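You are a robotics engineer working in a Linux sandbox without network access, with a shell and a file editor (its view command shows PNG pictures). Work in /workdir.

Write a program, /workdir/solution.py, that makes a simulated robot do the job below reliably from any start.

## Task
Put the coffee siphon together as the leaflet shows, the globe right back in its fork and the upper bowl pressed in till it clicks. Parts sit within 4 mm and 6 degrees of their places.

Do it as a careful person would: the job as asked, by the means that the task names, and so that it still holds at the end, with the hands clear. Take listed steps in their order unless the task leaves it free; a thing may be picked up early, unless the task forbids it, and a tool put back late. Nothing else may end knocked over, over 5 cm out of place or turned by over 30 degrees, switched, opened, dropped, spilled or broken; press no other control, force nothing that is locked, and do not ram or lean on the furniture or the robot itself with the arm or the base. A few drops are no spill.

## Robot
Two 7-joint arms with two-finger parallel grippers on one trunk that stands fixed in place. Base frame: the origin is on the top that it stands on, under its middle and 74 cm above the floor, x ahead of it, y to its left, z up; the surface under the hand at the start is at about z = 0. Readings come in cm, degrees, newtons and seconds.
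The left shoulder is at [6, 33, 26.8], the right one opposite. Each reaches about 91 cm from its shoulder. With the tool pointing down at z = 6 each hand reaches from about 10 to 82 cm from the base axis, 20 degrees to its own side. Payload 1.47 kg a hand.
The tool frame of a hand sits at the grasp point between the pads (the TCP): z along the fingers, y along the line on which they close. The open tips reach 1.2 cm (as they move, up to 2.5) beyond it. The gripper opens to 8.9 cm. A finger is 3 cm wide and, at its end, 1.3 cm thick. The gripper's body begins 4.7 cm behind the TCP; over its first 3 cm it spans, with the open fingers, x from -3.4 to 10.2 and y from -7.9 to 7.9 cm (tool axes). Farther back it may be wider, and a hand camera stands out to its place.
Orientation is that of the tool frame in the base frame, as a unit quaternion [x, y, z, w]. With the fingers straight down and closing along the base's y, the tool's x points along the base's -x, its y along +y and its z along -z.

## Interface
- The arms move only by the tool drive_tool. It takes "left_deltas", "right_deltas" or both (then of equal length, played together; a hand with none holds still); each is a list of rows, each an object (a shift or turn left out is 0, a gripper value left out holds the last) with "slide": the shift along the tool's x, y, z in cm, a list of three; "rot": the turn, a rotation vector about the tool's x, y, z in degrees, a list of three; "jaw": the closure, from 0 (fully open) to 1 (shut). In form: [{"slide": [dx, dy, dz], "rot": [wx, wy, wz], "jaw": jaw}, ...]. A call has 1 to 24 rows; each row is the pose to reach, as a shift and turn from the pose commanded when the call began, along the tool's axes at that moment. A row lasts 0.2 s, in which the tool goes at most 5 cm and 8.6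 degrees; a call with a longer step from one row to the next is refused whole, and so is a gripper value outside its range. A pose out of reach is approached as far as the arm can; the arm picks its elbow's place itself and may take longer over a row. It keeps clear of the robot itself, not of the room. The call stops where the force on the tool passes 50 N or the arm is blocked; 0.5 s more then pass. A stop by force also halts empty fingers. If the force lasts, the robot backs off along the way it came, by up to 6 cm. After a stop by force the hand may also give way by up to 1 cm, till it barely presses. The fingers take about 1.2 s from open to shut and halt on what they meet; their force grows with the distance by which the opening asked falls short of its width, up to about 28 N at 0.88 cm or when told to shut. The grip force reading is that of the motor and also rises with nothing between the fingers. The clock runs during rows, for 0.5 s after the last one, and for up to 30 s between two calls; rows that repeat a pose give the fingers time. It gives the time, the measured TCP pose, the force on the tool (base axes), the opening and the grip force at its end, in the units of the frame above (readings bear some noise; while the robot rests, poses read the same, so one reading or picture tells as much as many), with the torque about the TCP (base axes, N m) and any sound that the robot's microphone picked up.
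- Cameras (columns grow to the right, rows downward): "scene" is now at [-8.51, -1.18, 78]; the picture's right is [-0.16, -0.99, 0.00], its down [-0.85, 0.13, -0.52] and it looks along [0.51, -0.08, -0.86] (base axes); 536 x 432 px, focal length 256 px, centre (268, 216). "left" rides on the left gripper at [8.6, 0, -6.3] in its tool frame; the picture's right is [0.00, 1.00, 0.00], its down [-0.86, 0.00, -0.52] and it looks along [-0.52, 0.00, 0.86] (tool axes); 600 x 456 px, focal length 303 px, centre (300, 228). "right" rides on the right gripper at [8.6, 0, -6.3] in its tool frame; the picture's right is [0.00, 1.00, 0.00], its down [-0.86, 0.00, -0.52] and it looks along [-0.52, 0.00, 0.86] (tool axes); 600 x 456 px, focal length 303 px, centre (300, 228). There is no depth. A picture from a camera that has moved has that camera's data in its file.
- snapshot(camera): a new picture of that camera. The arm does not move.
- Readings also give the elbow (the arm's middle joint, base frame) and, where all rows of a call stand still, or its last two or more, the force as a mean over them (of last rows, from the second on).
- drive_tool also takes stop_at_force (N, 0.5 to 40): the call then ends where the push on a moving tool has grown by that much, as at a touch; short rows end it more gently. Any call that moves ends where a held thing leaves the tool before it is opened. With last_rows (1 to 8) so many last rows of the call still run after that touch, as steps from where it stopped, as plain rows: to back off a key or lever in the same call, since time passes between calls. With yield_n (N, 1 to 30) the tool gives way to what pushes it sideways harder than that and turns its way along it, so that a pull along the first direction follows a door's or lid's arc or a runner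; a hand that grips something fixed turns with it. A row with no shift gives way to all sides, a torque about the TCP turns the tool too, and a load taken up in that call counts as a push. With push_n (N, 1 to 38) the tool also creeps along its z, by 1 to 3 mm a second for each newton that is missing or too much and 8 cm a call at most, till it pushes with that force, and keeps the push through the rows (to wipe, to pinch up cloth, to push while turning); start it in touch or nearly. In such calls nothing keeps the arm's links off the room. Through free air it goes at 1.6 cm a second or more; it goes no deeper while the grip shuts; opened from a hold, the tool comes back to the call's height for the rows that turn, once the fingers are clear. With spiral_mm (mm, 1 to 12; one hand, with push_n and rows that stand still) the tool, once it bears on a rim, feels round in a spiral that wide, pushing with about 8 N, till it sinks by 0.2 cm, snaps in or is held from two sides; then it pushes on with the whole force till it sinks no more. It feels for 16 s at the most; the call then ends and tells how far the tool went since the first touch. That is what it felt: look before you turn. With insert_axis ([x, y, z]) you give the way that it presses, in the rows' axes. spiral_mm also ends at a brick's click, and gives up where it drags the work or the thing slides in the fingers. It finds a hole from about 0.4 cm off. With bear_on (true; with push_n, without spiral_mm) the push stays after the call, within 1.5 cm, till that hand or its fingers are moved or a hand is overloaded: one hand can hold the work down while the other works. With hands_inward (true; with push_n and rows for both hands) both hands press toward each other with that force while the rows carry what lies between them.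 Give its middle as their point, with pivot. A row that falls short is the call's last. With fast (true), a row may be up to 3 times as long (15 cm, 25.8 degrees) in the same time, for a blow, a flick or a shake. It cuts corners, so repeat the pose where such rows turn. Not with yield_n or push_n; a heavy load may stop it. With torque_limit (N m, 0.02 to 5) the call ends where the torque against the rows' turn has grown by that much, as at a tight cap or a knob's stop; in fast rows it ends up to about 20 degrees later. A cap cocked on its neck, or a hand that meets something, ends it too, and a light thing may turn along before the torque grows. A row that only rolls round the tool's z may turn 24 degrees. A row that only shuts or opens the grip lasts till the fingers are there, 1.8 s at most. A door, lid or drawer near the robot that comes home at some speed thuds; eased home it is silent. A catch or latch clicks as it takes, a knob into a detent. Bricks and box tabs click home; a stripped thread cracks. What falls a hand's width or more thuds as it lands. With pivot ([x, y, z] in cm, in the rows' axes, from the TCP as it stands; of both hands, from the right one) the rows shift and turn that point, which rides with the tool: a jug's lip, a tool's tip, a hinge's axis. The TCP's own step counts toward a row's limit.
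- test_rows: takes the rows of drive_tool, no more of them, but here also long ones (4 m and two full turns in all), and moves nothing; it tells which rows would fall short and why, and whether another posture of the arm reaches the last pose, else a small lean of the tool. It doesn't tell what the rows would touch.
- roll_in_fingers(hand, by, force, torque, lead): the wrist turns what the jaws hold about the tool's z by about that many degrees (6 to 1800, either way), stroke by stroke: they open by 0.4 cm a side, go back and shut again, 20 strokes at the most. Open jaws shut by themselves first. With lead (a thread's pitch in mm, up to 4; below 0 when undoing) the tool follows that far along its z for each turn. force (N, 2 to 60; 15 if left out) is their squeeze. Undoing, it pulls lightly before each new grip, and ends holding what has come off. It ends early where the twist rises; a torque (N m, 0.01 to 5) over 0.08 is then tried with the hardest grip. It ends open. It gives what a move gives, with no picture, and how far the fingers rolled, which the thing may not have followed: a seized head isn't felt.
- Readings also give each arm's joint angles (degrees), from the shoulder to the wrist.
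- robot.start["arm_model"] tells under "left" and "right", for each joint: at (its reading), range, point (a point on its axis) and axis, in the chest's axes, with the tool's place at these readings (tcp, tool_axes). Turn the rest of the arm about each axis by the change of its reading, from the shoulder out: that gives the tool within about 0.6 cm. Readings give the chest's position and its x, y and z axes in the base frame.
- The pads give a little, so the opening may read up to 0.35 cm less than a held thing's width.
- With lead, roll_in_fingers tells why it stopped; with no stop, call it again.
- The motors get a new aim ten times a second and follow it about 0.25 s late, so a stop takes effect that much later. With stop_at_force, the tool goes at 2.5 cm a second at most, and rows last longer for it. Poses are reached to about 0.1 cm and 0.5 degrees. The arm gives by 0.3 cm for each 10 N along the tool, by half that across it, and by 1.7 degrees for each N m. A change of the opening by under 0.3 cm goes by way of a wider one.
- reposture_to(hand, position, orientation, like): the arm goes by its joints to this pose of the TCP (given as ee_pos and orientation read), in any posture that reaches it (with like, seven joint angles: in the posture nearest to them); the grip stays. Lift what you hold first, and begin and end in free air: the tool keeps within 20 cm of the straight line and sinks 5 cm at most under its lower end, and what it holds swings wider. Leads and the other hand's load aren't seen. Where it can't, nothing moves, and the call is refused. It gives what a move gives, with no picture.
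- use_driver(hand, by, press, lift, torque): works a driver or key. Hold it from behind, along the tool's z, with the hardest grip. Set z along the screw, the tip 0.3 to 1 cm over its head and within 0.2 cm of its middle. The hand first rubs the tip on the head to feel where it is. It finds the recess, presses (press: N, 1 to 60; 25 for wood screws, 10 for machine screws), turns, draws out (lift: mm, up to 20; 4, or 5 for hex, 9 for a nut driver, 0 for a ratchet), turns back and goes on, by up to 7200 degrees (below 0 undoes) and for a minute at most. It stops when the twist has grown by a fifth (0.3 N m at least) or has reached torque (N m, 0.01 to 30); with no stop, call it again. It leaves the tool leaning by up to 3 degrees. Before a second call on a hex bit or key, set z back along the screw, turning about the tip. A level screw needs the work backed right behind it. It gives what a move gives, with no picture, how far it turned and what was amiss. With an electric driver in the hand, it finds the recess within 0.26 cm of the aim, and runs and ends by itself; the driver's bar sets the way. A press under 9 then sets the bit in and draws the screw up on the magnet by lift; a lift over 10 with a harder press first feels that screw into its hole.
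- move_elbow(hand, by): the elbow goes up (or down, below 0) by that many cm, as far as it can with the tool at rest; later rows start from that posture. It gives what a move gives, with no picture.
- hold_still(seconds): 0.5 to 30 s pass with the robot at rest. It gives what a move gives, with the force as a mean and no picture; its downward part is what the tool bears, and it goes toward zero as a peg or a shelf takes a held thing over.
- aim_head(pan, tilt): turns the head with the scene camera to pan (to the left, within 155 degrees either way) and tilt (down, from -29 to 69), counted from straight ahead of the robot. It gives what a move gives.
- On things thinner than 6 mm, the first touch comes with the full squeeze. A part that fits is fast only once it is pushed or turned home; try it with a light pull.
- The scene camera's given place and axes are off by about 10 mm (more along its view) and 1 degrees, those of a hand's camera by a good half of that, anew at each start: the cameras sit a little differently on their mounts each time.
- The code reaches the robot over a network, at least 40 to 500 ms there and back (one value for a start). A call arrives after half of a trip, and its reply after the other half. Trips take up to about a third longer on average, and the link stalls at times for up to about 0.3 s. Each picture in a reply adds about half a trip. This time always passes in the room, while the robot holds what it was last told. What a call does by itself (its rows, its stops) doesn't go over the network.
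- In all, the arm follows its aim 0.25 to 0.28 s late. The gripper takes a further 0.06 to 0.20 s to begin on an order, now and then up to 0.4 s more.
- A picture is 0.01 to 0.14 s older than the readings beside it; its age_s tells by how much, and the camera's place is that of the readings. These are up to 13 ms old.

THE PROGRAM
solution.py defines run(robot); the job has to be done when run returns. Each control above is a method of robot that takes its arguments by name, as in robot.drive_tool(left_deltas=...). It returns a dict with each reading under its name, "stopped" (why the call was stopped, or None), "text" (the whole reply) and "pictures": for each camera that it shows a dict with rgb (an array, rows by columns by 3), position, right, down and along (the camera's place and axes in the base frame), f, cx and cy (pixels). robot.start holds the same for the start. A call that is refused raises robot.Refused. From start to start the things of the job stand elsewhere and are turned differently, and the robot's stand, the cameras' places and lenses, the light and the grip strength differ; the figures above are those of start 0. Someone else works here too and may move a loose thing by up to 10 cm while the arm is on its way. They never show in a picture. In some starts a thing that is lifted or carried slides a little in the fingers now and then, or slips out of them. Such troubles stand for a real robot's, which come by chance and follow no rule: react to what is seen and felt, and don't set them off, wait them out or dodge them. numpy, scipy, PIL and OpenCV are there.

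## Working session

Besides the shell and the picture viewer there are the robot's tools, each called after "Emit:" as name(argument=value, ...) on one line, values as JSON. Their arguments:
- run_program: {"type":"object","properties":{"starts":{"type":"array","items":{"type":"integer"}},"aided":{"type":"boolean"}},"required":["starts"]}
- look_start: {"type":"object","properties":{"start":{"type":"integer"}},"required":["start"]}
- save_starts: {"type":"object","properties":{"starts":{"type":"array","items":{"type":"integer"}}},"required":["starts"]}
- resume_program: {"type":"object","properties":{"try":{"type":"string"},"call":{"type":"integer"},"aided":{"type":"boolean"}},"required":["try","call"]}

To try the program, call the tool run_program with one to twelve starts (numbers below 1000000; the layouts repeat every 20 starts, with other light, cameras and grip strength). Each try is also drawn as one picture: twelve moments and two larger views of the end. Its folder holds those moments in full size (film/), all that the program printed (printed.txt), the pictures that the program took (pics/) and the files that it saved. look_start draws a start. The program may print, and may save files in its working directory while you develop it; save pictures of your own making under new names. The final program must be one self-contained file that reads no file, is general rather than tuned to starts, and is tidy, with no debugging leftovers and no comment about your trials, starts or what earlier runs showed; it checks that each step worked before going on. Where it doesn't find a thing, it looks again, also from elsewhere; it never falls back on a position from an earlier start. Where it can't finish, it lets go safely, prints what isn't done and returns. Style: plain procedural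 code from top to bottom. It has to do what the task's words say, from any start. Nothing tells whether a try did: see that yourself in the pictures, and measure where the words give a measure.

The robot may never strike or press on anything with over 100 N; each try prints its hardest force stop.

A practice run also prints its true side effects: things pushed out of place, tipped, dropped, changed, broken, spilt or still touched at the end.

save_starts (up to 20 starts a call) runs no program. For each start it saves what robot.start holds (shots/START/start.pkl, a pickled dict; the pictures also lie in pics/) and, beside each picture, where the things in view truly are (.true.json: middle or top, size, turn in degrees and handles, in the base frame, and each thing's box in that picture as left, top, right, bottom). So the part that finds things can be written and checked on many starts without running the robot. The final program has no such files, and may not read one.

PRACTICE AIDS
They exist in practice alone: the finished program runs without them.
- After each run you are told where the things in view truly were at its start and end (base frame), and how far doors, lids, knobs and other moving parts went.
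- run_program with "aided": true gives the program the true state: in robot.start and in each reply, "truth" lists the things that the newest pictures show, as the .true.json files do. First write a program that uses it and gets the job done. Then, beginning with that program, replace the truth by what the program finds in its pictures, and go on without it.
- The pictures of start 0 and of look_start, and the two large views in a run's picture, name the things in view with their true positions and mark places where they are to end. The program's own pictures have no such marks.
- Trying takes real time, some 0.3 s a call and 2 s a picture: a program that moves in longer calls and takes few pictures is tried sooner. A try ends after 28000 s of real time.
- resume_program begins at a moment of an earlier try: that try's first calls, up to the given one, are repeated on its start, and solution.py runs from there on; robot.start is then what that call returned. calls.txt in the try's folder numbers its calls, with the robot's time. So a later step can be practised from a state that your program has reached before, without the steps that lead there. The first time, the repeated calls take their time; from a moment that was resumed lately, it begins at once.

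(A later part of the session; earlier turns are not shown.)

```bash
cd /workdir && cat src/d_fit.py src/d_search.py src/e_move.py
```

```text
# ---------------------------------------------------------------- fitting shapes to the edges in pictures

FIRM = 1e-3
CAMERA_SLACK = {"scene": (1.5, 1.5, 2, 1.5, 1.5, 1.5), "left": (0.7, 0.7, 0.7, 0.8, 0.8, 0.8),
                "right": (0.7, 0.7, 0.7, 0.8, 0.8, 0.8)}


def as_picture(camera, shot):
    """What is kept of a shot: the image, the camera, and the robot's parts that hide things in it."""
    pose = shift(*shot["position"])
    pose[:3, :3] = Rotation.from_matrix(np.array([shot["right"], shot["down"], shot["along"]]).T).as_matrix()
    hiding = [MAST[:-1] if camera in HANDS else MAST[:-7] * [1, 1, 1, 0.7]]
    for hand in HANDS:
        balls = finger_balls(opening(hand)) if hand == camera else hand_balls(opening(hand))
        hiding += [moved(tool_pose(hand), balls[balls[:, 3] > 0] + [0, 0, 0, 0.35]), column_balls(hand),
                   arm_balls(*chain(hand, joints(hand)))[0]]
    return {"camera": camera, "pose": pose, "f": shot["f"], "centre": np.array([shot["cx"], shot["cy"]]) - 0.5,
            "image": cv2.GaussianBlur(shot["rgb"].astype(np.float32), (0, 0), 0.6), "hiding": np.concatenate(hiding)}


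def camera_pose(picture):
    return picture["pose"] @ from_twist(state["errors"][picture["camera"]])


def project(picture, points):
    """Pixels of points, and the points in the camera's frame."""
    local = apply(inverse(camera_pose(picture)), points)
    return picture["centre"] + picture["f"] * local[..., :2] / np.maximum(local[..., 2:], 0.5), local


def in_picture(picture, points, border=6):
    pixels, local = project(picture, points)
    size = np.array(picture["image"].shape[1::-1])
    return (pixels > border).all(-1) & (pixels < size - 1 - border).all(-1) & (local[..., 2] > 2)


def in_sight(eye, points, things, balls, start=0.3):
    """Which points neither the opaque parts of the things nor the balls hide from the eye (or eyes)."""
    way, length = unit(eye - points), np.linalg.norm(eye - points, axis=1)
    along = way @ balls[:, :3].T - np.sum(way * points, 1)[:, None]
    squared = np.sum(balls[:, :3] ** 2, 1) - 2 * points @ balls[:, :3].T + np.sum(points ** 2, 1)[:, None]
    seen = ~((squared - along ** 2 < balls[:, 3] ** 2) & (along > 0) & (along < length[:, None] - 1)).any(1)
    gone, busy = np.full(len(points), float(start)), np.flatnonzero(seen)
    for _ in range(22):
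        if not len(busy):
            break
        d = distance(things, points[busy] + way[busy] * gone[busy, None], 1.5, opaque_only=True)
        seen[busy[d < -0.02]] = False
        gone[busy] += np.maximum(d, 0.25)
        busy = busy[(d >= -0.02) & (gone[busy] < np.minimum(length[busy] - 2, 40))]
    return seen


def outline(name, T, eye):
    """Indices of the edge samples that a thing turns toward an eye."""
    edges = SHAPES[name]["edges"]
    facing = np.einsum("nkj,nj->nk", edges[:, 2:], apply(inverse(T), eye[None]) - edges[:, 0]) > 0
    sharp = np.sum(edges[:, 2] * edges[:, 3], 1) < 0.5
    return np.flatnonzero((facing[:, 0] != facing[:, 1]) | (facing.all(1) & sharp))


def contours(pictures, name, things):
    """For each picture, the indices of a thing's edge samples that show in it."""
    points, eyes, found = apply(things[name], SHAPES[name]["edges"][:, 0]), [], []
    for picture in pictures:
        eye = camera_pose(picture)[:3, 3]
        index = outline(name, things[name], eye)
        index = index[in_picture(picture, points[index])]
        found.append(index[in_sight(eye, points[index], {}, picture["hiding"])])
        eyes.append(np.tile(eye, (len(found[-1]), 1)))
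    seen = in_sight(np.concatenate(eyes), points[np.concatenate(found)], things, np.zeros((0, 4)))
    return [index[part] for index, part in zip(found, np.split(seen, np.cumsum([len(i) for i in found])))]


def find_edges(picture, name, T, index, reach):
    """For each edge sample: how far across the edge the picture shows it, how clearly, and the way across.

    Offsets are in pixels, or in coarser steps where the thing is close.
    """
    edges = SHAPES[name]["edges"][index]
    points, turned = apply(T, edges[:, 0]), edges[:, 1:] @ T[:3, :3].T
    pixels, local = project(picture, points)
    along = project(picture, points + 0.35 * turned[:, 0])[0] - pixels
    zoom = np.maximum(picture["f"] / local[:, 2:] / 13, 1)
    spacing, along = np.linalg.norm(along, axis=1), unit(along) * zoom
    across = along[:, ::-1] * [1, -1]
    outward = project(picture, points + 0.1 * (turned[:, 1] + turned[:, 2]))[0] - pixels
    across *= np.where(np.sum(across * outward, 1) < 0, -1, 1)[:, None]
    steps = np.arange(-reach - 2, reach + 2.01, 0.5)
    profile = 0
    for offset in (-1.5, 0, 1.5):
        at = (pixels + offset * along)[:, None] + steps[:, None] * across[:, None]
        profile = profile + cv2.remap(picture["image"], at.astype(np.float32), None, cv2.INTER_LINEAR,
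                                      borderMode=cv2.BORDER_REPLICATE) / 3
    level = profile.mean((1, 2))[:, None] + 20
    slope = profile[:, 4:-2] - profile[:, 2:-4]
    facing = np.einsum("nkj,nj->nk", turned[:, 1:], camera_pose(picture)[:3, 3] - points) > 0
    colour = SHAPES[name]["colour"][index, None]
    unlikely = (colour == DARK) & (facing[:, :1] != facing[:, 1:]) & (slope.sum(2) < 0)
    strength = np.linalg.norm(slope, axis=2) * np.where(unlikely, 0.4, 1)
    line = np.linalg.norm(profile[:, 3:-3] - (profile[:, :-6] + profile[:, 6:]) / 2, axis=2)
    strength = np.where(colour == GLASS, line, strength) / level
    middle = strength[:, 1:-1]
    peaks = (middle >= strength[:, :-2]) & (middle >= strength[:, 2:])
    k = np.argmax(peaks * np.sqrt(middle) * np.exp(-0.7 * (steps[4:-4] / reach) ** 2), 1)
    rows = np.arange(len(k))
    a, b, c = (strength[rows, k + i] for i in range(3))
    offset = steps[4:-4][k] + np.clip(0.25 * (c - a) / np.maximum(2 * b - a - c, 1e-6), -0.5, 0.5)
    clarity = peaks[rows, k] * b ** 2 / (b ** 2 + 0.07 ** 2)
    share = np.minimum(spacing / 4, 1) * np.where(colour[:, 0] == GLASS, 0.5, 1)
    pull = np.c_[across, -np.sum(across * local[:, :2], 1) / local[:, 2]] * picture["f"] / local[:, 2:] / zoom ** 2
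    return offset, clarity, share, pull, points, local


def fit(pictures, things, loose, reaches=(6, 4, 3, 2, 2), cameras=()):
    """Move the loose things, and mend the named cameras' errors, till the edges match the pictures.

    loose: for each name a frame, and how far the thing may shift and turn along that frame's axes.
    In each picture an outline may also lie a little aside, or be a little too wide.
    Returns the poses and, for each loose thing, the share of its edges found and how many were looked for.
    """
    first, things, names = dict(things), dict(things), list(loose)
    slack = np.concatenate([loose[n][1] for n in names] + [CAMERA_SLACK[c] for c in cameras])
    x = np.concatenate([np.zeros(6 * len(names))] + [state["errors"][c] for c in cameras])
    for round_no, reach in enumerate(reaches):
        if round_no % 3 == 0:
            samples = {name: contours(pictures, name, things) for name in names}
        groups = []
        for name in names:
            for picture, index in zip(pictures, samples[name]):
                if len(index) < 5:
                    continue
                offset, clarity, share, pull, points, local = find_edges(picture, name, things[name], index, reach)
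                frame, k = loose[name][0], 6 * names.index(name)
                g = pull @ camera_pose(picture)[:3, :3].T @ frame[:3, :3]
                J = np.zeros((len(index), len(x) + 3))
                J[:, k:k + 6] = np.c_[g, np.radians(np.cross(apply(inverse(frame), points) - x[k:k + 3], g))]
                if picture["camera"] in cameras:
                    k = 6 * (len(names) + cameras.index(picture["camera"]))
                    J[:, k:k + 6] = -np.c_[pull, np.radians(np.cross(local, pull))]
                J[:, -3:] = np.c_[0.4 * unit(pull[:, :2]), np.full(len(index), 0.4)]
                groups.append({"name": name, "J": J, "offset": offset, "left": offset,
                               "weight": clarity * share, "share": share.sum()})
        step = np.zeros(len(x))
        for scale in np.geomspace(reach / 2, max(reach / 5, 0.5), 4):
            H, b = np.diag(slack ** -2.0), -x / slack ** 2
            for group in groups:
                weighted = group["J"].T * (group["weight"] / (1 + (group["left"] / scale) ** 2) ** 2 / (2 * scale) ** 2)
                A = weighted @ np.c_[group["J"], group["offset"]]
                group["own"] = np.linalg.solve(A[-3:, -4:-1] + np.eye(3), A[-3:])
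                A = A[:-3] - A[:-3, -4:-1] @ group["own"]
                H, b = H + A[:, :-4], b + A[:, -1]
            step = np.linalg.solve(H, b)
            for group in groups:
                own = group["own"][:, -1] - group["own"][:, :-4] @ step
                group["left"] = group["offset"] - group["J"] @ np.r_[step, own]
        x = x + step
        for k, name in enumerate(names):
            things[name] = loose[name][0] @ from_twist(x[6 * k:6 * k + 6]) @ inverse(loose[name][0]) @ first[name]
        for k, camera in enumerate(cameras, len(names)):
            state["errors"][camera] = x[6 * k:6 * k + 6]
    support = {}
    for name in names:
        own = [group for group in groups if group["name"] == name]
        sought = sum(group["share"] for group in own)
        support[name] = sum(g["weight"] @ np.exp(-g["left"] ** 2 / 1.3) for g in own) / max(sought, 1), sought
    return things, support


def centre_of(name, T):
    return apply(T, np.mean(SHAPES[name]["box"], 0)[None])[0]


def on_table(name, T, scale=1.0):
    """The ways in which a thing that stands or lies somewhere can be off its pose."""
    frame = shift(*centre_of(name, T)) @ turn(z=np.degrees(np.arctan2(T[1, 2], T[0, 2])))
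    if T[2, 2] < 0.995:
        return frame, np.array([1.5, 1.5, 0.3, FIRM, 4, 10]) * scale
    return frame, np.array([1.5, 1.5, FIRM, FIRM, FIRM, 8 if name in FIXTURES else FIRM]) * scale




def adrift(name, T, cm, degrees):
    """The ways in which a part can be off its pose where nothing is known to hold it."""
    return T @ shift(*np.mean(SHAPES[name]["box"], 0)), np.array([cm, cm, cm, degrees, degrees, FIRM])
# ---------------------------------------------------------------- searching pictures for things

CELL = 0.5
AREA = (-45, 95, -90, 90)

# The share of a thing's edges that pictures have to show for it to count as seen.
ENOUGH = {"stand": 0.5, "rest": 0.46, "leaflet": 0.36, "burner": 0.5, "globe": 0.42, "bowl": 0.37, "rod": 0.36,
          "lid": 0.52}

# The tilts at which each thing can rest on the table, the usual one first.
TILTS = {"stand": [0], "rest": [0], "burner": [0, 90], "globe": [0, 102], "bowl": [79], "rod": [93], "lid": [0, 135]}


def resting(name, tilt):
    """A thing's pose when it rests at this tilt on the table, with its middle over the origin."""
    T = turn(y=tilt)
    low = apply(T, SHAPES[name]["edges"][:, 0])[:, 2].min()
    return shift(-centre_of(name, T)[0] * (tilt != 0), 0, -low) @ T


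def colour_maps(picture):
    """How dark, warm and pale each pixel is against the table, how much like a thin line, and whether it counts."""
    if "maps" not in picture:
        image = picture["image"] + 2
        counts = np.ones(image.shape[:2], np.float32)
        pixels, local = project(picture, picture["hiding"][:, :3])
        for pixel, depth, r in zip(pixels, local[:, 2], picture["hiding"][:, 3]):
            if depth > r and abs(pixel).max() < 3000:
                cv2.circle(counts, pixel.round().astype(int).tolist(), int(1.1 * picture["f"] * r / depth), 0, -1)
        table = np.stack(np.meshgrid(np.arange(-5, 60.0), np.arange(-35, 25.0), [0]), -1).reshape(-1, 3)
        u, v = project(picture, table[in_picture(picture, table)])[0].astype(int).T
        plain = image[v, u][counts[v, u] > 0]
        image = image / np.median(plain if len(plain) > 150 else image[counts >= counts.max()], 0)
        level = image.mean(2)
        chroma = cv2.GaussianBlur((image[..., 0] - image[..., 2]) / (3 * level), (0, 0), 1)
        warm = np.clip((chroma - 0.07) / 0.06, 0, 1)
        dark = np.clip((0.9 - level) / 0.35, 0, 1) * (1 - warm)
        pale = np.clip((chroma - 0.012) / 0.015, 0, 1) * (1 - warm) * np.clip((level - 0.5) / 0.2, 0, 1)
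        pale = cv2.morphologyEx(pale, cv2.MORPH_CLOSE, np.ones((9, 9)))
        line = np.clip(abs(level - cv2.medianBlur(level, 5)) / 0.04, 0, 1)
        picture["maps"] = [m.astype(np.float32) * counts for m in (dark, warm, pale, line)], counts
    return picture["maps"]


def seen_from_above(pictures, colour, z, area):
    """A colour's share at this height over the area, as a mean over the pictures."""
    x, y = np.meshgrid(np.arange(area[0], area[1], CELL), np.arange(area[2], area[3], CELL))
    total, weight = np.zeros(x.shape, np.float32), np.full(x.shape, 0.7, np.float32)
    for picture in pictures:
        (maps, counts), M = colour_maps(picture), inverse(camera_pose(picture))[:3]
        K = np.array([[picture["f"], 0, picture["centre"][0]], [0, picture["f"], picture["centre"][1]], [0, 0, 1]])
        plane = M @ [[CELL, 0, area[0]], [0, CELL, area[2]], [0, 0, z], [0, 0, 1]]
        ahead = M[2, 0] * x + M[2, 1] * y + M[2, 2] * z + M[2, 3] > 3
        for target, source in ((total, maps[colour]), (weight, counts)):
            target += ahead * cv2.warpPerspective(source, K @ plane, x.shape[::-1],
                                                  flags=cv2.INTER_LINEAR | cv2.WARP_INVERSE_MAP)
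    return total / weight


def pattern(name, T):
    """Points that tell a thing by their colour from above: (points, colours, weights)."""
    inset = {"stand": 0.8, "rest": 0.8, "globe": 0.45, "rod": 0.4}.get(name, 0.6)
    index = outline(name, T, np.array([0, 0, 1000.0]))
    edges, colours = SHAPES[name]["edges"][index], SHAPES[name]["colour"][index]
    points = apply(T, edges[:, 0])
    outward = unit((edges[:, 2] + edges[:, 3]) @ T[:3, :3].T * [1, 1, 0])
    keep = in_sight(points + 100 * UP, points + 0.1 * outward, {name: T}, np.zeros((0, 4))) & (colours != STEEL)
    keep &= in_sight(points - 100 * UP, points + 0.8 * outward, {name: T}, np.zeros((0, 4)))
    _, spaced = np.unique(np.round(points[keep] / (1.4 * inset)), axis=0, return_index=True)
    marks = []
    for point, way, colour in zip(points[keep][spaced], outward[keep][spaced], colours[keep][spaced]):
        if colour == GLASS:
            marks += [(point, GLASS, 1), (point + 2 * inset * way, GLASS, -0.5), (point - inset * way, DARK, -0.3)]
        else:
            marks += [(point - inset * way, colour, 1), (point + (0.4 + inset) * way, colour, -0.9)]
    return [np.array(column) for column in zip(*marks)]


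def guesses(pictures, name, count):
    """Likely poses of a thing, from the colours in the pictures."""
    rim, layers, found = 28, {}, []
    wide = np.array(AREA) + np.array([-1, 1, -1, 1]) * rim * CELL
    for pose in [resting(name, tilt) for tilt in TILTS[name]]:
        points, colours, weights = pattern(name, pose)
        keys = [(colour, round(z)) for colour, z in zip(colours, points[:, 2])]
        for key in set(keys) - set(layers):
            layers[key] = seen_from_above(pictures, *key, wide)
        rows, cols = np.array(layers[keys[0]].shape) - 2 * rim
        turns = range(0, 360, 10) if name in FIXTURES or pose[2, 2] < 0.99 else [0]
        scores = np.zeros((len(turns), rows, cols), np.float32)
        for score, angle in zip(scores, turns):
            cells = np.round(apply(turn(z=angle), points)[:, :2] / CELL).astype(int) + rim
            for (i, j), key, weight in zip(cells, keys, weights / weights[weights > 0].sum()):
                cv2.scaleAdd(layers[key][j:j + rows, i:i + cols], weight, score, score)
        for _ in range(count):
            k, j, i = np.unravel_index(scores.argmax(), scores.shape)
            found.append((scores[k, j, i], shift(AREA[0] + i * CELL, AREA[2] + j * CELL) @ turn(z=turns[k]) @ pose))
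            scores[np.arange(k - 2, k + 3) % len(turns), max(j - 5, 0):j + 6, max(i - 5, 0):i + 6] = -1
    return sorted(found, key=lambda guess: -guess[0])[:count]


def leaflet_guesses(pictures):
    """Likely poses of the leaflet's easel: those whose silhouette covers most of what is pale."""
    corners = np.array([(x, y, z) for x, z in ((-9.65, 0), (9.65, 0), (-5.4, 26.6)) for y in (-21, 21)], float)
    gains = [cv2.resize(1.6 * maps[PALE] - 0.6 * counts, None, fx=1 / 8, fy=1 / 8, interpolation=cv2.INTER_AREA)
             for maps, counts in map(colour_maps, pictures)]

    def cover(places):
        poses, total = np.array([shift(x, y) @ turn(z=a) for x, y, a in places]), np.zeros(len(places))
        for picture, gain in zip(pictures, gains):
            pixels = np.clip(project(picture, apply(poses, corners))[0], -8000, 8000).round().astype(np.int32)
            for k, polygon in enumerate(pixels):
                total[k] += np.vdot(cv2.fillConvexPoly(0 * gain, cv2.convexHull(polygon), 1, shift=3), gain)
        return total, poses

    x0, x1, y0, y1 = AREA
    grid, found = np.mgrid[x0:x1:10, y0:y1:10, 0:360:30].reshape(3, -1).T, []
    best = grid[np.argsort(-cover(grid)[0])[:3]]
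    for place in np.r_[best, best + [0, 0, 180]]:
        for size in np.geomspace(4, 0.7, 9):
            near = place + size * np.mgrid[-1:2, -1:2, -2:3:2].reshape(3, -1).T
            total, poses = cover(near)
            place = near[total.argmax()]
        found.append((total.max(), poses[total.argmax()]))
    return sorted(found, key=lambda guess: -guess[0])


def clashes(name, T):
    """Whether a thing at this pose would stick in another one or in the robot."""
    points = apply(T, thing_balls(name)[:, :3])
    balls = np.r_[MAST[:3], column_balls("left"), column_balls("right")]
    inside = distance(surroundings(name, "unseen"), points, 1.0, opaque_only=True) < -0.3
    return inside.mean() > 0.08 or balls_gap(np.c_[points, np.zeros(len(points))], balls) < -2.5


def recognise(pictures, name, candidates, cameras=()):
    """Fit the candidate poses of a thing to the pictures and keep the best, if it is good enough."""
    errors, best = dict(state["errors"]), None
    reaches = (16, 12, 8, 6, 4, 3, 2) if name == "leaflet" else (10, 7, 5, 3, 2, 2)
    for T in candidates:
        state["errors"] = dict(errors)
        things, support = fit(pictures, {**surroundings("unseen"), name: T}, {name: on_table(name, T, 2)},
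                              reaches, cameras)
        if name in PARTS and support[name][0] < ENOUGH[name] + 0.15:
            propped = fit(pictures, things, {name: adrift(name, things[name], 1.5, 12)}, reaches)
            if propped[1][name][0] > support[name][0] + 0.1:
                things, support = propped
        share, sought = support[name]
        share *= sought / (sought + 10)
        if sought > 40 and share > ENOUGH[name] and (not best or share > best[0]):
            best = share, things[name], state["errors"]
            if share > ENOUGH[name] + 0.22:
                break
    state["errors"] = best[2] if best else errors
    state["things"].pop(name, None)
    if best:
        state["things"][name] = best[1]
    return bool(best)


def find(pictures, name, cameras=()):
    """Search the pictures for a thing, resting in any way. Tells whether it is there."""
    if name == "rod" and "rest" in state["things"]:
        if recognise(pictures, name, [state["things"]["rest"] @ turn(z=a) @ ROD_IN_REST for a in (0, 180)]):
            return True
    found = leaflet_guesses(pictures) if name == "leaflet" else guesses(pictures, name, 12)
    likely = [T for score, T in found if score > 0.4 * found[0][0] and not clashes(name, T)]
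    return recognise(pictures, name, likely[:6], cameras)


# ---------------------------------------------------------------- moving

CAMERA = shift(8.6, 0, -6.3) @ turn(y=-31.2) @ turn(z=90)


def surroundings(*without):
    return {name: T for name, T in state["things"].items() if name not in without}


def call(control, **arguments):
    """Use one of the robot's controls and keep its readings."""
    try:
        reply = getattr(state["robot"], control)(**arguments)
    except state["robot"].Refused as refusal:
        raise Trouble(f"{control} was refused: {refusal}") from refusal
    if "left_ee_pos" in reply:
        state["reading"] = reply
        state["sounds"] += re.findall(r"heard: (.*)", reply["text"])
        if state["held"]:
            hand, name, hold = state["held"]
            state["things"][name] = tool_pose(hand) @ inverse(hold)
    return reply


def pause(seconds=0.5):
    call("hold_still", seconds=seconds)


def check_hold():
    """Make sure that the part which is being carried is still between the fingers."""
    if state["held"]:
        hand, name, _ = state["held"]
        if state["reading"][hand + "_grip_force"] < 12 or state["reading"].get("stopped"):
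            pause(1.5)
        if opening(hand) < 0.4 or state["reading"][hand + "_grip_force"] < 5:
            state["held"] = None
            del state["things"][name]
            raise Trouble(f"the {name} is no longer in the fingers")


def drive(hand, poses, **options):
    """Move the tool through the poses, one row each. Returns why it stopped, or None."""
    for first in range(0, len(poses), 24):
        part = poses[first:first + 24]
        twists = [to_twist(inverse(state["aim"][hand]) @ T) for T in part]
        rows = [{"slide": d[:3].tolist(), "rot": d[3:].tolist()} for d in twists]
        stopped = call("drive_tool", **{hand + "_deltas": rows}, **options)["stopped"]
        if not stopped and (abs(to_twist(inverse(part[-1]) @ tool_pose(hand))) > [2, 2, 2, 5, 5, 5]).any():
            stopped = "out of reach"
        state["aim"][hand] = tool_pose(hand) if stopped else part[-1]
        check_hold()
        if stopped:
            return stopped
    return None


def glide(hand, *poses, step=2.0, **options):
    """Move the tool in straight lines from pose to pose. Returns why it stopped, or None."""
    return drive(hand, polyline([state["aim"][hand], *poses], step, 2 * step)[1:], **options)


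def home_in(hand, goal, **options):
    """Glide to a pose and take up what the arm lags behind its aim. Returns why it stopped, or None."""
    stopped = glide(hand, goal, **options)
    for _ in range(3):
        miss = inverse(tool_pose(hand)) @ goal
        if stopped or (abs(to_twist(miss)) < [0.04, 0.04, 0.04, 0.25, 0.25, 0.25]).all():
            break
        stopped = glide(hand, state["aim"][hand] @ miss, **options)
    return stopped


def set_opening(hand, width):
    call("drive_tool", **{hand + "_deltas": [{"jaw": float(np.clip(1 - width / OPEN, 0, 1))}]})


def reposture(hand, start, end, goal):
    """Take the arm from one posture to another, in halves if the robot refuses the whole way."""
    try:
        stopped = call("reposture_to", hand=hand, position=goal[:3, 3].tolist(), like=end.tolist(),
                       orientation=Rotation.from_matrix(goal[:3, :3]).as_quat().tolist())["stopped"]
    except Trouble:
        if abs(end - start).max() < 6:
            raise
        middle = (start + end) / 2
        reposture(hand, start, middle, chain(hand, middle)[0][0])
        return reposture(hand, middle, end, goal)
    state["aim"][hand] = tool_pose(hand) if stopped else goal
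    check_hold()
    if stopped:
        raise Trouble(f"the {hand} arm stopped: {stopped}")


def travel(hand, goal, route):
    """Take the arm along a route in joint space, to end with its tool at the goal."""
    stops = [route[0]]
    for a, b in zip(route, route[1:]):
        stops += list(np.linspace(a, b, int(abs(b - a).max() / 60) + 2)[1:])
    for start, end in zip(stops, stops[1:]):
        reposture(hand, start, end, goal if end is stops[-1] else chain(hand, end)[0][0])


def go_to_one_of(hand, poses):
    """Take the empty hand to the easiest of the poses. Tells whether there was one."""
    things, balls = surroundings(), hand_balls(opening(hand))
    poses = poses[world_gap(moved(poses, balls), things) > 2.5]
    ranked = rank_postures(hand, poses[:, None], things, joints(hand), 6)[:3] if len(poses) else []
    k, route = first_route([(cost, hand, q[0], balls) for cost, _, q in ranked], things)
    if route:
        travel(hand, poses[ranked[k][1]], route)
    return bool(route)


def view_poses(target, away, leans, bearings, rolls=range(0, 360, 30)):
    """Tool poses that aim the hand's camera at a point, leaning from straight above toward the bearings."""
    return np.array([shift(*target) @ turn(z=b) @ turn(y=lean) @ shift(z=away) @ turn(z=r - b) @ turn(x=180)
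                     for lean in leans for b in bearings for r in rolls]) @ inverse(CAMERA)


def park(hand):
    """Fold an arm away, high and to its own side, with its camera on the table there."""
    side = 1 if hand == "left" else -1
    for x, y in ((36, 48), (46, 36), (20, 52)):
        poses = view_poses((x, side * y, 0), 58, [20], [side * 130])
        if np.linalg.norm((tool_pose(hand) @ CAMERA - poses[0] @ CAMERA)[:3, 3]) < 2 or go_to_one_of(hand, poses):
            return


def withdraw(hand):
    """Draw a hand, with what it holds, out from among the things and up."""
    tool, balls = tool_pose(hand), carried_balls(hand)
    things = surroundings("unseen", *(state["held"] or ())[1:2])
    if tool[2, 3] > 40 and world_gap(moved(tool[None], balls), things)[0] > 2.5:
        return
    frame = state["things"].get("stand", np.eye(4))
    ways = [-tool[:3, 2]] + [(frame @ turn(z=a))[:3, 0] + 0.04 * UP for a in range(0, 360, 45)]
    rise, choices = shift(z=max(34 - tool[2, 3], 9)), []
    for out in [0 * UP] + [far * way for far in (4, 8, 14) for way in ways]:
        corners = [shift(*out) @ tool, rise @ shift(*out) @ tool]
        path = polyline([tool, *corners], 1.5, 1)[1:]
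        postures, kept = follow(hand, joints(hand)[None], path[None, ::3])
        gaps = np.r_[world_gap(moved(path, balls), things), arm_gap(hand, postures[0], things)]
        choices.append((np.sum(np.maximum(0.5 - gaps, 0) ** 2) + 0.02 * np.linalg.norm(out) + 0.5 * (not kept[0]),
                        corners))
    corners = min(choices, key=lambda choice: choice[0])[1]
    glide(hand, corners[0], shift(z=6) @ corners[0], stop_at_force=8)
    glide(hand, shift(z=corners[1][2, 3] - state["aim"][hand][2, 3]) @ state["aim"][hand], step=3)
```

```bash
cd /workdir && cat src/f_plan.py src/g_look.py
```

```text
# ---------------------------------------------------------------- ways to take a part and to put it in

HOST = {"burner": "stand", "globe": "stand", "bowl": "globe", "rod": "bowl", "lid": "bowl"}
SEAT = {"burner": BASE_TOP, "globe": FORK_TOP - COLLAR_LOW, "bowl": GLOBE_TOP - BOWL_SEAT,
        "rod": BOWL_RIM - ROD_SUNK - ROD_TOP, "lid": BOWL_RIM - LID_SEAT}

# The hand's angle from the vertical as it sets the burner under the fork, with its camera underneath or on top.
UNDER_FORK = (49, -73)


def grip(width, height, inset, tilt, cost=0.0, final=True):
    """A hold across a part's axis, whose point at this height lies inset from the fingertips.

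    tilt: the hand's angle from the axis, above 0 with its camera underneath.
    final: whether the part can be put in with this hold, and not only be moved on the table.
    """
    pose = shift(z=height) @ turn(y=tilt) @ turn(x=180) @ shift(z=inset - tip_depth(width))
    return {"width": width, "pose": pose, "cost": cost, "final": final}


GRIPS = {
    "burner": [grip(4.9, 2.5, 0.9, 42, 0.5), grip(4.9, 2.45, 0.85, -66)]
    + [grip(4.9, 1.9, 1.0, t, abs(t) / 30, final=False) for t in (0, -25, 25, -50, 50)],
    "globe": [grip(4.92, 10.9, 1.0, 0)] + [grip(4.92, 11.2, 0.95, t, 5) for t in (-20, 20)]
    + [grip(4.92, 11.55, 0.9, t, 7) for t in (-85, -60, 60, 85)]
    + [grip(4.92, 10.5, 1.2, t, 6, final=False) for t in (-80, -55, 55, 80)],
    "bowl": [grip(5.84, 15.2, 1.5, t, abs(abs(t) - 80) / 40) for t in (-95, -75, -55, 55, 75, 95)]
    + [grip(5.84, 17.3, 1.2, t, 2.5) for t in (-90, -70, 70, 90)]
    + [grip(3.1, 7.5, 0.75, t, 1, final=False) for t in (-105, -90, -70, 70, 90, 105)]
    + [grip(1.16, 6.0, 0.8, t, 2.5, final=False) for t in (-90, 90)]
    + [grip(1.16, 4.5, 0.7, t, 3.5, final=False) for t in (-70, 70)],
    "rod": [grip(1.3, 11.8, 0.9, 0)] + [grip(1.3, 12.0, 0.8, t, 5) for t in (-25, 25)]
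    + [grip(1.3, 12.3, 0.35, t, 6) for t in (-90, 90)],
    "lid": [grip(1.78, 2.5, 0.9, 0)] + [grip(1.78, 2.8, 0.7, t, 5) for t in (-20, 20)]
    + [grip(6.16, 1.9, 0.8, t, 7) for t in (-95, -80, 80, 95)] + [grip(6.16, 0.8, 0.7, 150, 7, final=False)],
}


def seat(name):
    """Where a part belongs, with the x axis of the stand."""
    host = state["things"][HOST[name]]
    z = host[:3, 2]
    y = unit(np.cross(z, state["things"]["stand"][:3, 0]))
    T = host.copy()
    T[:3, :3] = np.array([np.cross(y, z), y, z]).T
    return T @ shift(z=SEAT[name])


def between(poses, counts):
    """A path through the poses with so many steps from each to the next."""
    out = [poses[0]]
    for a, b, n in zip(poses, poses[1:], counts):
        d = to_twist(inverse(a) @ b)
        out += [a @ from_twist(d * k / n) for k in range(1, n + 1)]
    return np.array(out)


def hold_on(T, tool):
    """The tool's pose on a part, with the part's frame spun about its axis as in the grips."""
    hold = inverse(T) @ tool
    return turn(z=-np.degrees(np.arctan2(hold[0, 1], -hold[1, 1]))) @ hold


def way_in(name, hold, spin):
    """Four poses of a part on its way to where it is let go. hold is the tool's pose on the part."""
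    T, spun = seat(name), turn(z=spin)
    if name == "burner":
        tilt = np.degrees(np.arctan2(-hold[0, 2], -hold[2, 2]))
        side, angle = np.sign(tilt), np.clip(UNDER_FORK[int(tilt < 0)] - tilt, -14, 14)
        lean = shift(2.3 * np.sign(angle)) @ turn(y=angle) @ shift(-2.3 * np.sign(angle))
        return np.array([T @ spun @ shift(side * x, 0, z) @ lean for x, z in ((6, 5), (4, 0.9), (0, 0.9), (0, 0))])
    if name == "globe":
        return np.array([T @ shift(x, 0, z) @ spun for x, z in ((8, 4), (7.5, 0.35), (0, 0.35), (0, 0))])
    fingers_on_rim = ROD_SUNK + ROD_TOP - apply(hold, finger_balls(1.3)[:, :3])[:, 2].min()
    heights = {"bowl": (13, 11, 2.5, 0), "rod": (15.5, 14, 6, fingers_on_rim + 0.35), "lid": (6, 3, 1.2, 0)}[name]
    return np.array([T @ shift(z=z) @ spun for z in heights])


def way_out(name, tool, far):
    """Where the open hand draws back to from a part that it has put in."""
    if name == "burner":
        return shift(*(-far * unit(tool[:3, 2] * [1, 1, 0]) + UP)) @ tool
    return shift(z=0.5) @ tool @ shift(z=-far)


def squeeze_cost(gap):
    return 2.5 * np.maximum(1.2 - gap, 0) ** 2 + 0.2 * np.maximum(3 - gap, 0)


def ways_to_put(name, hold, width, spins=None):
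    """Tool paths that put a part in and leave it, as (cost, path, spin)."""
    things, found = surroundings(name), []
    strangers = surroundings(*PARTS[:PARTS.index(name) + 1], "stand")
    balls, load = hand_balls(width + 0.8), thing_balls(name)
    for spin in spins or np.arange(0, 360, 7.5 if name == "burner" else 15):
        poses = way_in(name, hold, spin) @ hold
        for first, far in ((poses[0], 7), (shift(z=2) @ poses[1], 4.5)):
            path = between([first, *poses[1:], way_out(name, poses[-1], far)], (2, 4, 1, 3))
            palm = world_gap(moved(path, PALM), things).min()
            if palm < 0.35 or world_gap(moved(path, balls), things).min() < 0.03:
                continue
            gap = min(palm, world_gap(moved(path[:8] @ inverse(hold), load), strangers).min())
            if gap > 0.35:
                found.append((squeeze_cost(gap) + (7 - far) / 2, path, spin))
                break
    return found


def own_side_first(hand, ways):
    """The ways, with more cost on those in which the wrist crosses over into the other arm's view."""
    side = 1 if hand == "left" else -1
    return [(cost + 2 * max(side * path[7][1, 2], 0), path, spin) for cost, path, spin in ways]


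def natural_tilts(name):
    """The tilts at which a part can be set down: its usual one, and the one at which it may lie now."""
    tilt = angle_between(state["things"][name][:3, 2], UP)
    return [t for t in TILTS[name] if t == TILTS[name][0] or abs(t - tilt) < 18]


def free_spots(name, tilts, count):
    """Poses at these tilts in which a part stands on free table, the roomiest and nearest first."""
    rests, near = [resting(name, tilt) for tilt in tilts], state["things"][name][:2, 3]
    sides_in = -ConvexHull(state["table"]).equations
    grid = np.mgrid[6:80:3, -54:55:3].reshape(2, -1).T
    grid = grid[(grid @ sides_in[:, :2].T + sides_in[:, 2]).min(1) > 2]
    poses = np.array([shift(x, y) @ turn(z=a) @ pose for pose in rests for x, y in grid
                      for a in (range(0, 360, 30) if pose[2, 2] < 0.999 else [0])])
    points = apply(poses, thing_balls(name)[::5, :3])
    inside = (points[..., :2] @ sides_in[:, :2].T + sides_in[:, 2]).min((1, 2))
    posts = np.array([MAST[0], column_balls("left")[0], column_balls("right")[0]])
    from_posts = np.linalg.norm(points[:, :, None, :2] - posts[:, :2], axis=-1).min((1, 2)) - 10
    gap = distance(surroundings(name, "unseen"), points.reshape(-1, 3), 9).reshape(len(poses), -1).min(1)
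    room = np.min([gap, from_posts, 3 * inside + 4, 0 * gap + 9], 0)
    worth = room + 4 * (poses[:, 2, 2] > 0.99) - np.linalg.norm(poses[:, :2, 3] - near, axis=1) / 20
    spots = []
    for pose in poses[[i for i in np.argsort(-worth) if room[i] > 1]]:
        if all(np.linalg.norm(pose[:3, 3] - s[:3, 3]) + angle_between(pose[:3, 2], s[:3, 2]) / 10 > 8 for s in spots):
            spots.append(pose)
            if len(spots) == count:
                break
    return spots


def ways_to_set_down(name, hold, width, spots):
    """Tool paths that set a part down at one of the spots and leave it, as (cost, path, spot)."""
    things, found, balls = surroundings(name, "unseen"), [], hand_balls(width + 1.0)
    for k, spot in enumerate(spots):
        tools = np.array([spot @ turn(z=spin) @ hold for spin in range(0, 360, 15)])
        for tool in tools[(tools[:, 2, 2] < 0.12) & (abs(tools[:, 2, 1]) < 0.3)]:
            path = between([shift(z=9) @ tool, tool, shift(z=1) @ tool @ shift(z=-7)], (3, 2))
            if world_gap(moved(path, balls), things).min() > 0.15:
                found.append((squeeze_cost(world_gap(moved(path, PALM), things).min()) + 0.4 * k + 4 * abs(tool[2, 1]),
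                              path, spot))
    return found


def ways_clear(name, T, tool, balls):
    """The shortest ways by which a hand gets a part that it holds clear of the others, as (cost, poses)."""
    things, load, found = surroundings(name), thing_balls(name), []
    at_first = np.minimum(distance(things, apply(T, load[:, :3])) - 0.15, 0.4)
    floor = -3.0 if at_first.min() < -0.6 and T[2, 2] > 0.8 else np.minimum(at_first, 0.4)
    ahead = T[:3, 2] if T[2, 2] < 0.9 else state["things"]["stand"][:3, 0]
    height = 14 if name in ("bowl", "rod") and T[2, 3] > 7.5 else 8
    for far in (0, 2, 4, 6, 8, 11, 14):
        for a in np.arctan2(ahead[1], ahead[0]) + np.arange(8 if far else 1) * np.pi / 4:
            x, y = far * np.cos(a), far * np.sin(a)
            moves = between([np.eye(4), shift(z=0.5), shift(x, y, 0.5), shift(x, y, height)], (1, 6, 6))
            gaps = distance(things, apply(moves @ T, load[:, :3]).reshape(-1, 3)).reshape(len(moves), -1)
            if (gaps >= floor).all() and world_gap(moved(moves @ tool, balls), things).min() > 0.15:
                found.append((0.3 * far + squeeze_cost(gaps[8:].min()) / 3 * bool(far), moves[[1, 7, 13]] @ tool))
        if found:
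            break
    return found


def ways_to_take(name, T, hold):
    """Tool paths that take a thing and lift it, as (cost, path, opening on the way there)."""
    things, found = surroundings(name), []
    shut = hand_balls(hold["width"])
    tools = np.array([T @ turn(z=spin) @ hold["pose"] for spin in range(0, 360, 15)])
    tools = tools[tools[:, 2, 2] < (0.1 if T[2, 3] > 10 else -0.2)]
    for tool in tools[world_gap(moved(tools, shut), things) > 0.2] if len(tools) else []:
        best = None
        for extra, before in [(e, b) for e in (2.6, 1.2) for b in (tool @ shift(z=-7), shift(z=7) @ tool)]:
            width = min(hold["width"] + extra, OPEN)
            balls = moved(between([before, tool], [5]), hand_balls(width))
            gap = world_gap(balls, things).min()
            cost = squeeze_cost(gap) + (2.6 - extra) * 0.7
            if gap > 0.2 and (not best or cost < best[0] - 0.05) and world_gap(balls[:-1], {name: T}).min() > 0.2:
                best = cost, before, width
        roll = abs(np.degrees(np.arcsin(tool[2, 1])))
        for cost, poses in ways_clear(name, T, tool, shut) if best else []:
            found.append((best[0] + cost + roll / 15 + hold["cost"],
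                          between([best[1], tool, *poses], (2, 1, 3, 2)), best[2]))
    return found


def best_postures(hand, ways, things, tries=8):
    """The ways that the arm can follow, as (cost, way, postures), the best first."""
    if not ways:
        return []
    ranked = rank_postures(hand, np.array([way[1] for way in ways]), things, joints(hand), tries)
    return sorted([(cost + ways[i][0], ways[i], q) for cost, i, q in ranked], key=lambda entry: entry[0])


def plans_to_take(name, T, spots=None):
    """Ways to take a part so that the same hand can put it in, or set it down at one of the spots.

    Each is (cost, hand, hold, way, postures), and the best comes first.
    """
    plans = []
    for hold in sorted(GRIPS[name], key=lambda hold: hold["cost"]):
        if (spots is None and not hold["final"]) or (plans and plans[0][0] < hold["cost"] + 2):
            continue
        takes = ways_to_take(name, T, hold)
        if not takes:
            continue
        if spots is None:
            onward = ways_to_put(name, hold["pose"], hold["width"])
        else:
            onward = ways_to_set_down(name, hold["pose"], hold["width"], spots)
        for hand in HANDS:
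            ends = best_postures(hand, onward, surroundings(name))
            if ends:
                spare = ends[min(3, len(ends) - 1)][0] + 2 / len(ends)
                plans += [(cost + spare, hand, hold, way, q)
                          for cost, way, q in best_postures(hand, takes, surroundings())[:3]]
        plans.sort(key=lambda plan: plan[0])
    return plans


# ---------------------------------------------------------------- looking

# For the left hand, and mirrored for the right: the point aimed at, the camera's lean, bearing and roll.
OVERVIEWS = (((50, 0), 15, 135, 90), ((42, 20), 12, 60, 180), ((22, 0), 20, 45, 260))
SEARCH_ORDER = FIXTURES + ("burner", "lid", "globe", "bowl", "rod")
CLOSE_REACHES = (8, 6, 4, 3, 2, 2)

# How far aside a part may seem to sit. All but the globe are centred by their seats once they are down in them.
ASIDE = {"burner": 0.45, "globe": 0.3, "bowl": 0.55, "rod": 0.5, "lid": 0.45}


def look(camera):
    pause()
    check_hold()
    return as_picture(camera, call("snapshot", camera=camera)["pictures"][camera])


def look_round(hand, marks, count, seen_from, distances=(24, 32, 42), leans=(45, 60, 72)):
    """Pictures by one hand's camera from different sides, on which the marks show.

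    seen_from: the directions of earlier pictures, to which those of the new ones are added.
    """
    point, pictures = marks.mean(0), []
    balls = np.r_[MAST, arm_balls(*chain(other(hand), joints(other(hand))))[0], column_balls("left"),
                  column_balls("right"), moved(tool_pose(other(hand)), PALM[PALM[:, 3] > 0])]
    poses = np.concatenate([view_poses(point, d, leans, range(0, 360, 20), range(0, 360, 45)) for d in distances])
    poses = poses.reshape(-1, 8, 4, 4)
    ways = (poses[:, 0] @ CAMERA)[:, :3, 3] - point
    shown = in_sight(np.repeat(point + ways, len(marks), 0), np.tile(marks, (len(ways), 1)),
                     surroundings("unseen"), balls, 3.3).reshape(len(ways), -1).mean(1)
    for _ in range(count):
        sameness = np.max([0 * shown] + [(unit(ways[:, :2]) @ unit(way[:2])) ** 2 for way in seen_from[-2:]], 0)
        order = np.argsort(0.4 * sameness + np.linalg.norm(ways, axis=1) / 100 - shown)
        if not any(go_to_one_of(hand, poses[group].reshape(-1, 4, 4))
                   for group in np.split(order, [6, 12, 20, 30, 42, 58, 80, 110])):
            break
        pictures.append(look(hand))
        seen_from.append(pictures[-1]["pose"][:3, 3] - point)
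    return pictures


def axis_marks(T, low, high):
    return apply(T, np.linspace(low, high, 5)[:, None] * UP)


def in_place(pictures, name):
    """Measure a part that has been put in. Tells whether it sits in its place; None if it doesn't show."""
    place = seat(name)
    things, support = fit(pictures, {**surroundings("unseen"), name: place}, {name: adrift(name, place, 0.5, 4)},
                          CLOSE_REACHES)
    share, sought = support[name]
    if sought < 20:
        return None
    off = centre_of(name, things[name]) - centre_of(name, place)
    good = (share > 0.75 * ENOUGH[name] and np.hypot(*off[:2]) < ASIDE[name] and abs(off[2]) < 0.38
            and angle_between(things[name][:3, 2], UP) < 5)
    state["things"][name] = shift(*off[:2] * (name == "globe")) @ place if good else things[name]
    return good


def check_done(pictures):
    """Count only those parts as done that the pictures don't show to be out of place."""
    for k, name in enumerate(state["done"]):
        if in_place(pictures, name) is False:
            print(f"The {name} is out of its place.")
            del state["done"][k:]
            return


def overview(swing):
    """Pictures of the whole table from the head and from both hands, whose bearings are swung by so much."""
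    call("aim_head", pan=0, tilt=62)
    pictures = [look("scene")]
    for hand, side in zip(HANDS, (1, -1)):
        pictures.append(look(hand))
        for (x, y), lean, bearing, roll in OVERVIEWS:
            rolls = [90 + side * (roll + d) for d in (-20, 0, 20)]
            if go_to_one_of(hand, view_poses((x, side * y, 0), 54 + 12 * ("bowl" in state["done"]),
                                             [lean + abs(swing) / 6], [side * (bearing + swing)], rolls)):
                pictures.append(look(hand))
        if state["done"]:
            pictures += look_round(hand, axis_marks(state["things"]["stand"], 4, 8 * len(state["done"])), 1,
                                   [p["pose"][:3, 3] - state["things"]["stand"][:3, 3] for p in pictures[-5:-4]],
                                   distances=(42, 50), leans=(40, 50))
        park(hand)
    return pictures


def survey():
    """Find every thing anew, and learn the cameras' errors the first time."""
    state["things"]["unseen"] = np.eye(4)
    cameras, pictures = () if state["table"] else tuple(CAMERA_SLACK), []
    for swing in (0, 60):
        pictures += overview(swing + state["troubles"] * 25 % 50 - 10 * bool(state["troubles"]))
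        for name in FIXTURES:
            if not (name in state["things"] and recognise(pictures, name, [state["things"][name]])):
                find(pictures, name, cameras if name != "leaflet" else ())
        if "stand" not in state["things"]:
            continue
        check_done(pictures)
        loose = [name for name in SEARCH_ORDER if name in PARTS and name not in state["done"]]
        for name in set(loose) & set(state["things"]):
            recognise(pictures, name, [state["things"][name]])
        for name in loose:
            if name not in state["things"]:
                find(pictures, name)
        if all(name in state["things"] for name in SEARCH_ORDER):
            break
    if "stand" not in state["things"]:
        raise Trouble("the stand is nowhere to be seen")
    del state["things"]["unseen"]
    if cameras:
        loose = {name: on_table(name, T) for name, T in surroundings("leaflet").items()}
        state["things"] = fit(pictures, state["things"], loose, (5, 4, 3, 2, 2), cameras)[0]
        feet = [apply(T, thing_balls(name)[:, :3]) for name, T in state["things"].items()]
        feet = np.concatenate(feet + [column_balls(hand)[:, :3] for hand in HANDS] + [[[0, 0, 0]]])
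        state["table"] = feet[feet[:, 2] < 1, :2].tolist()
```

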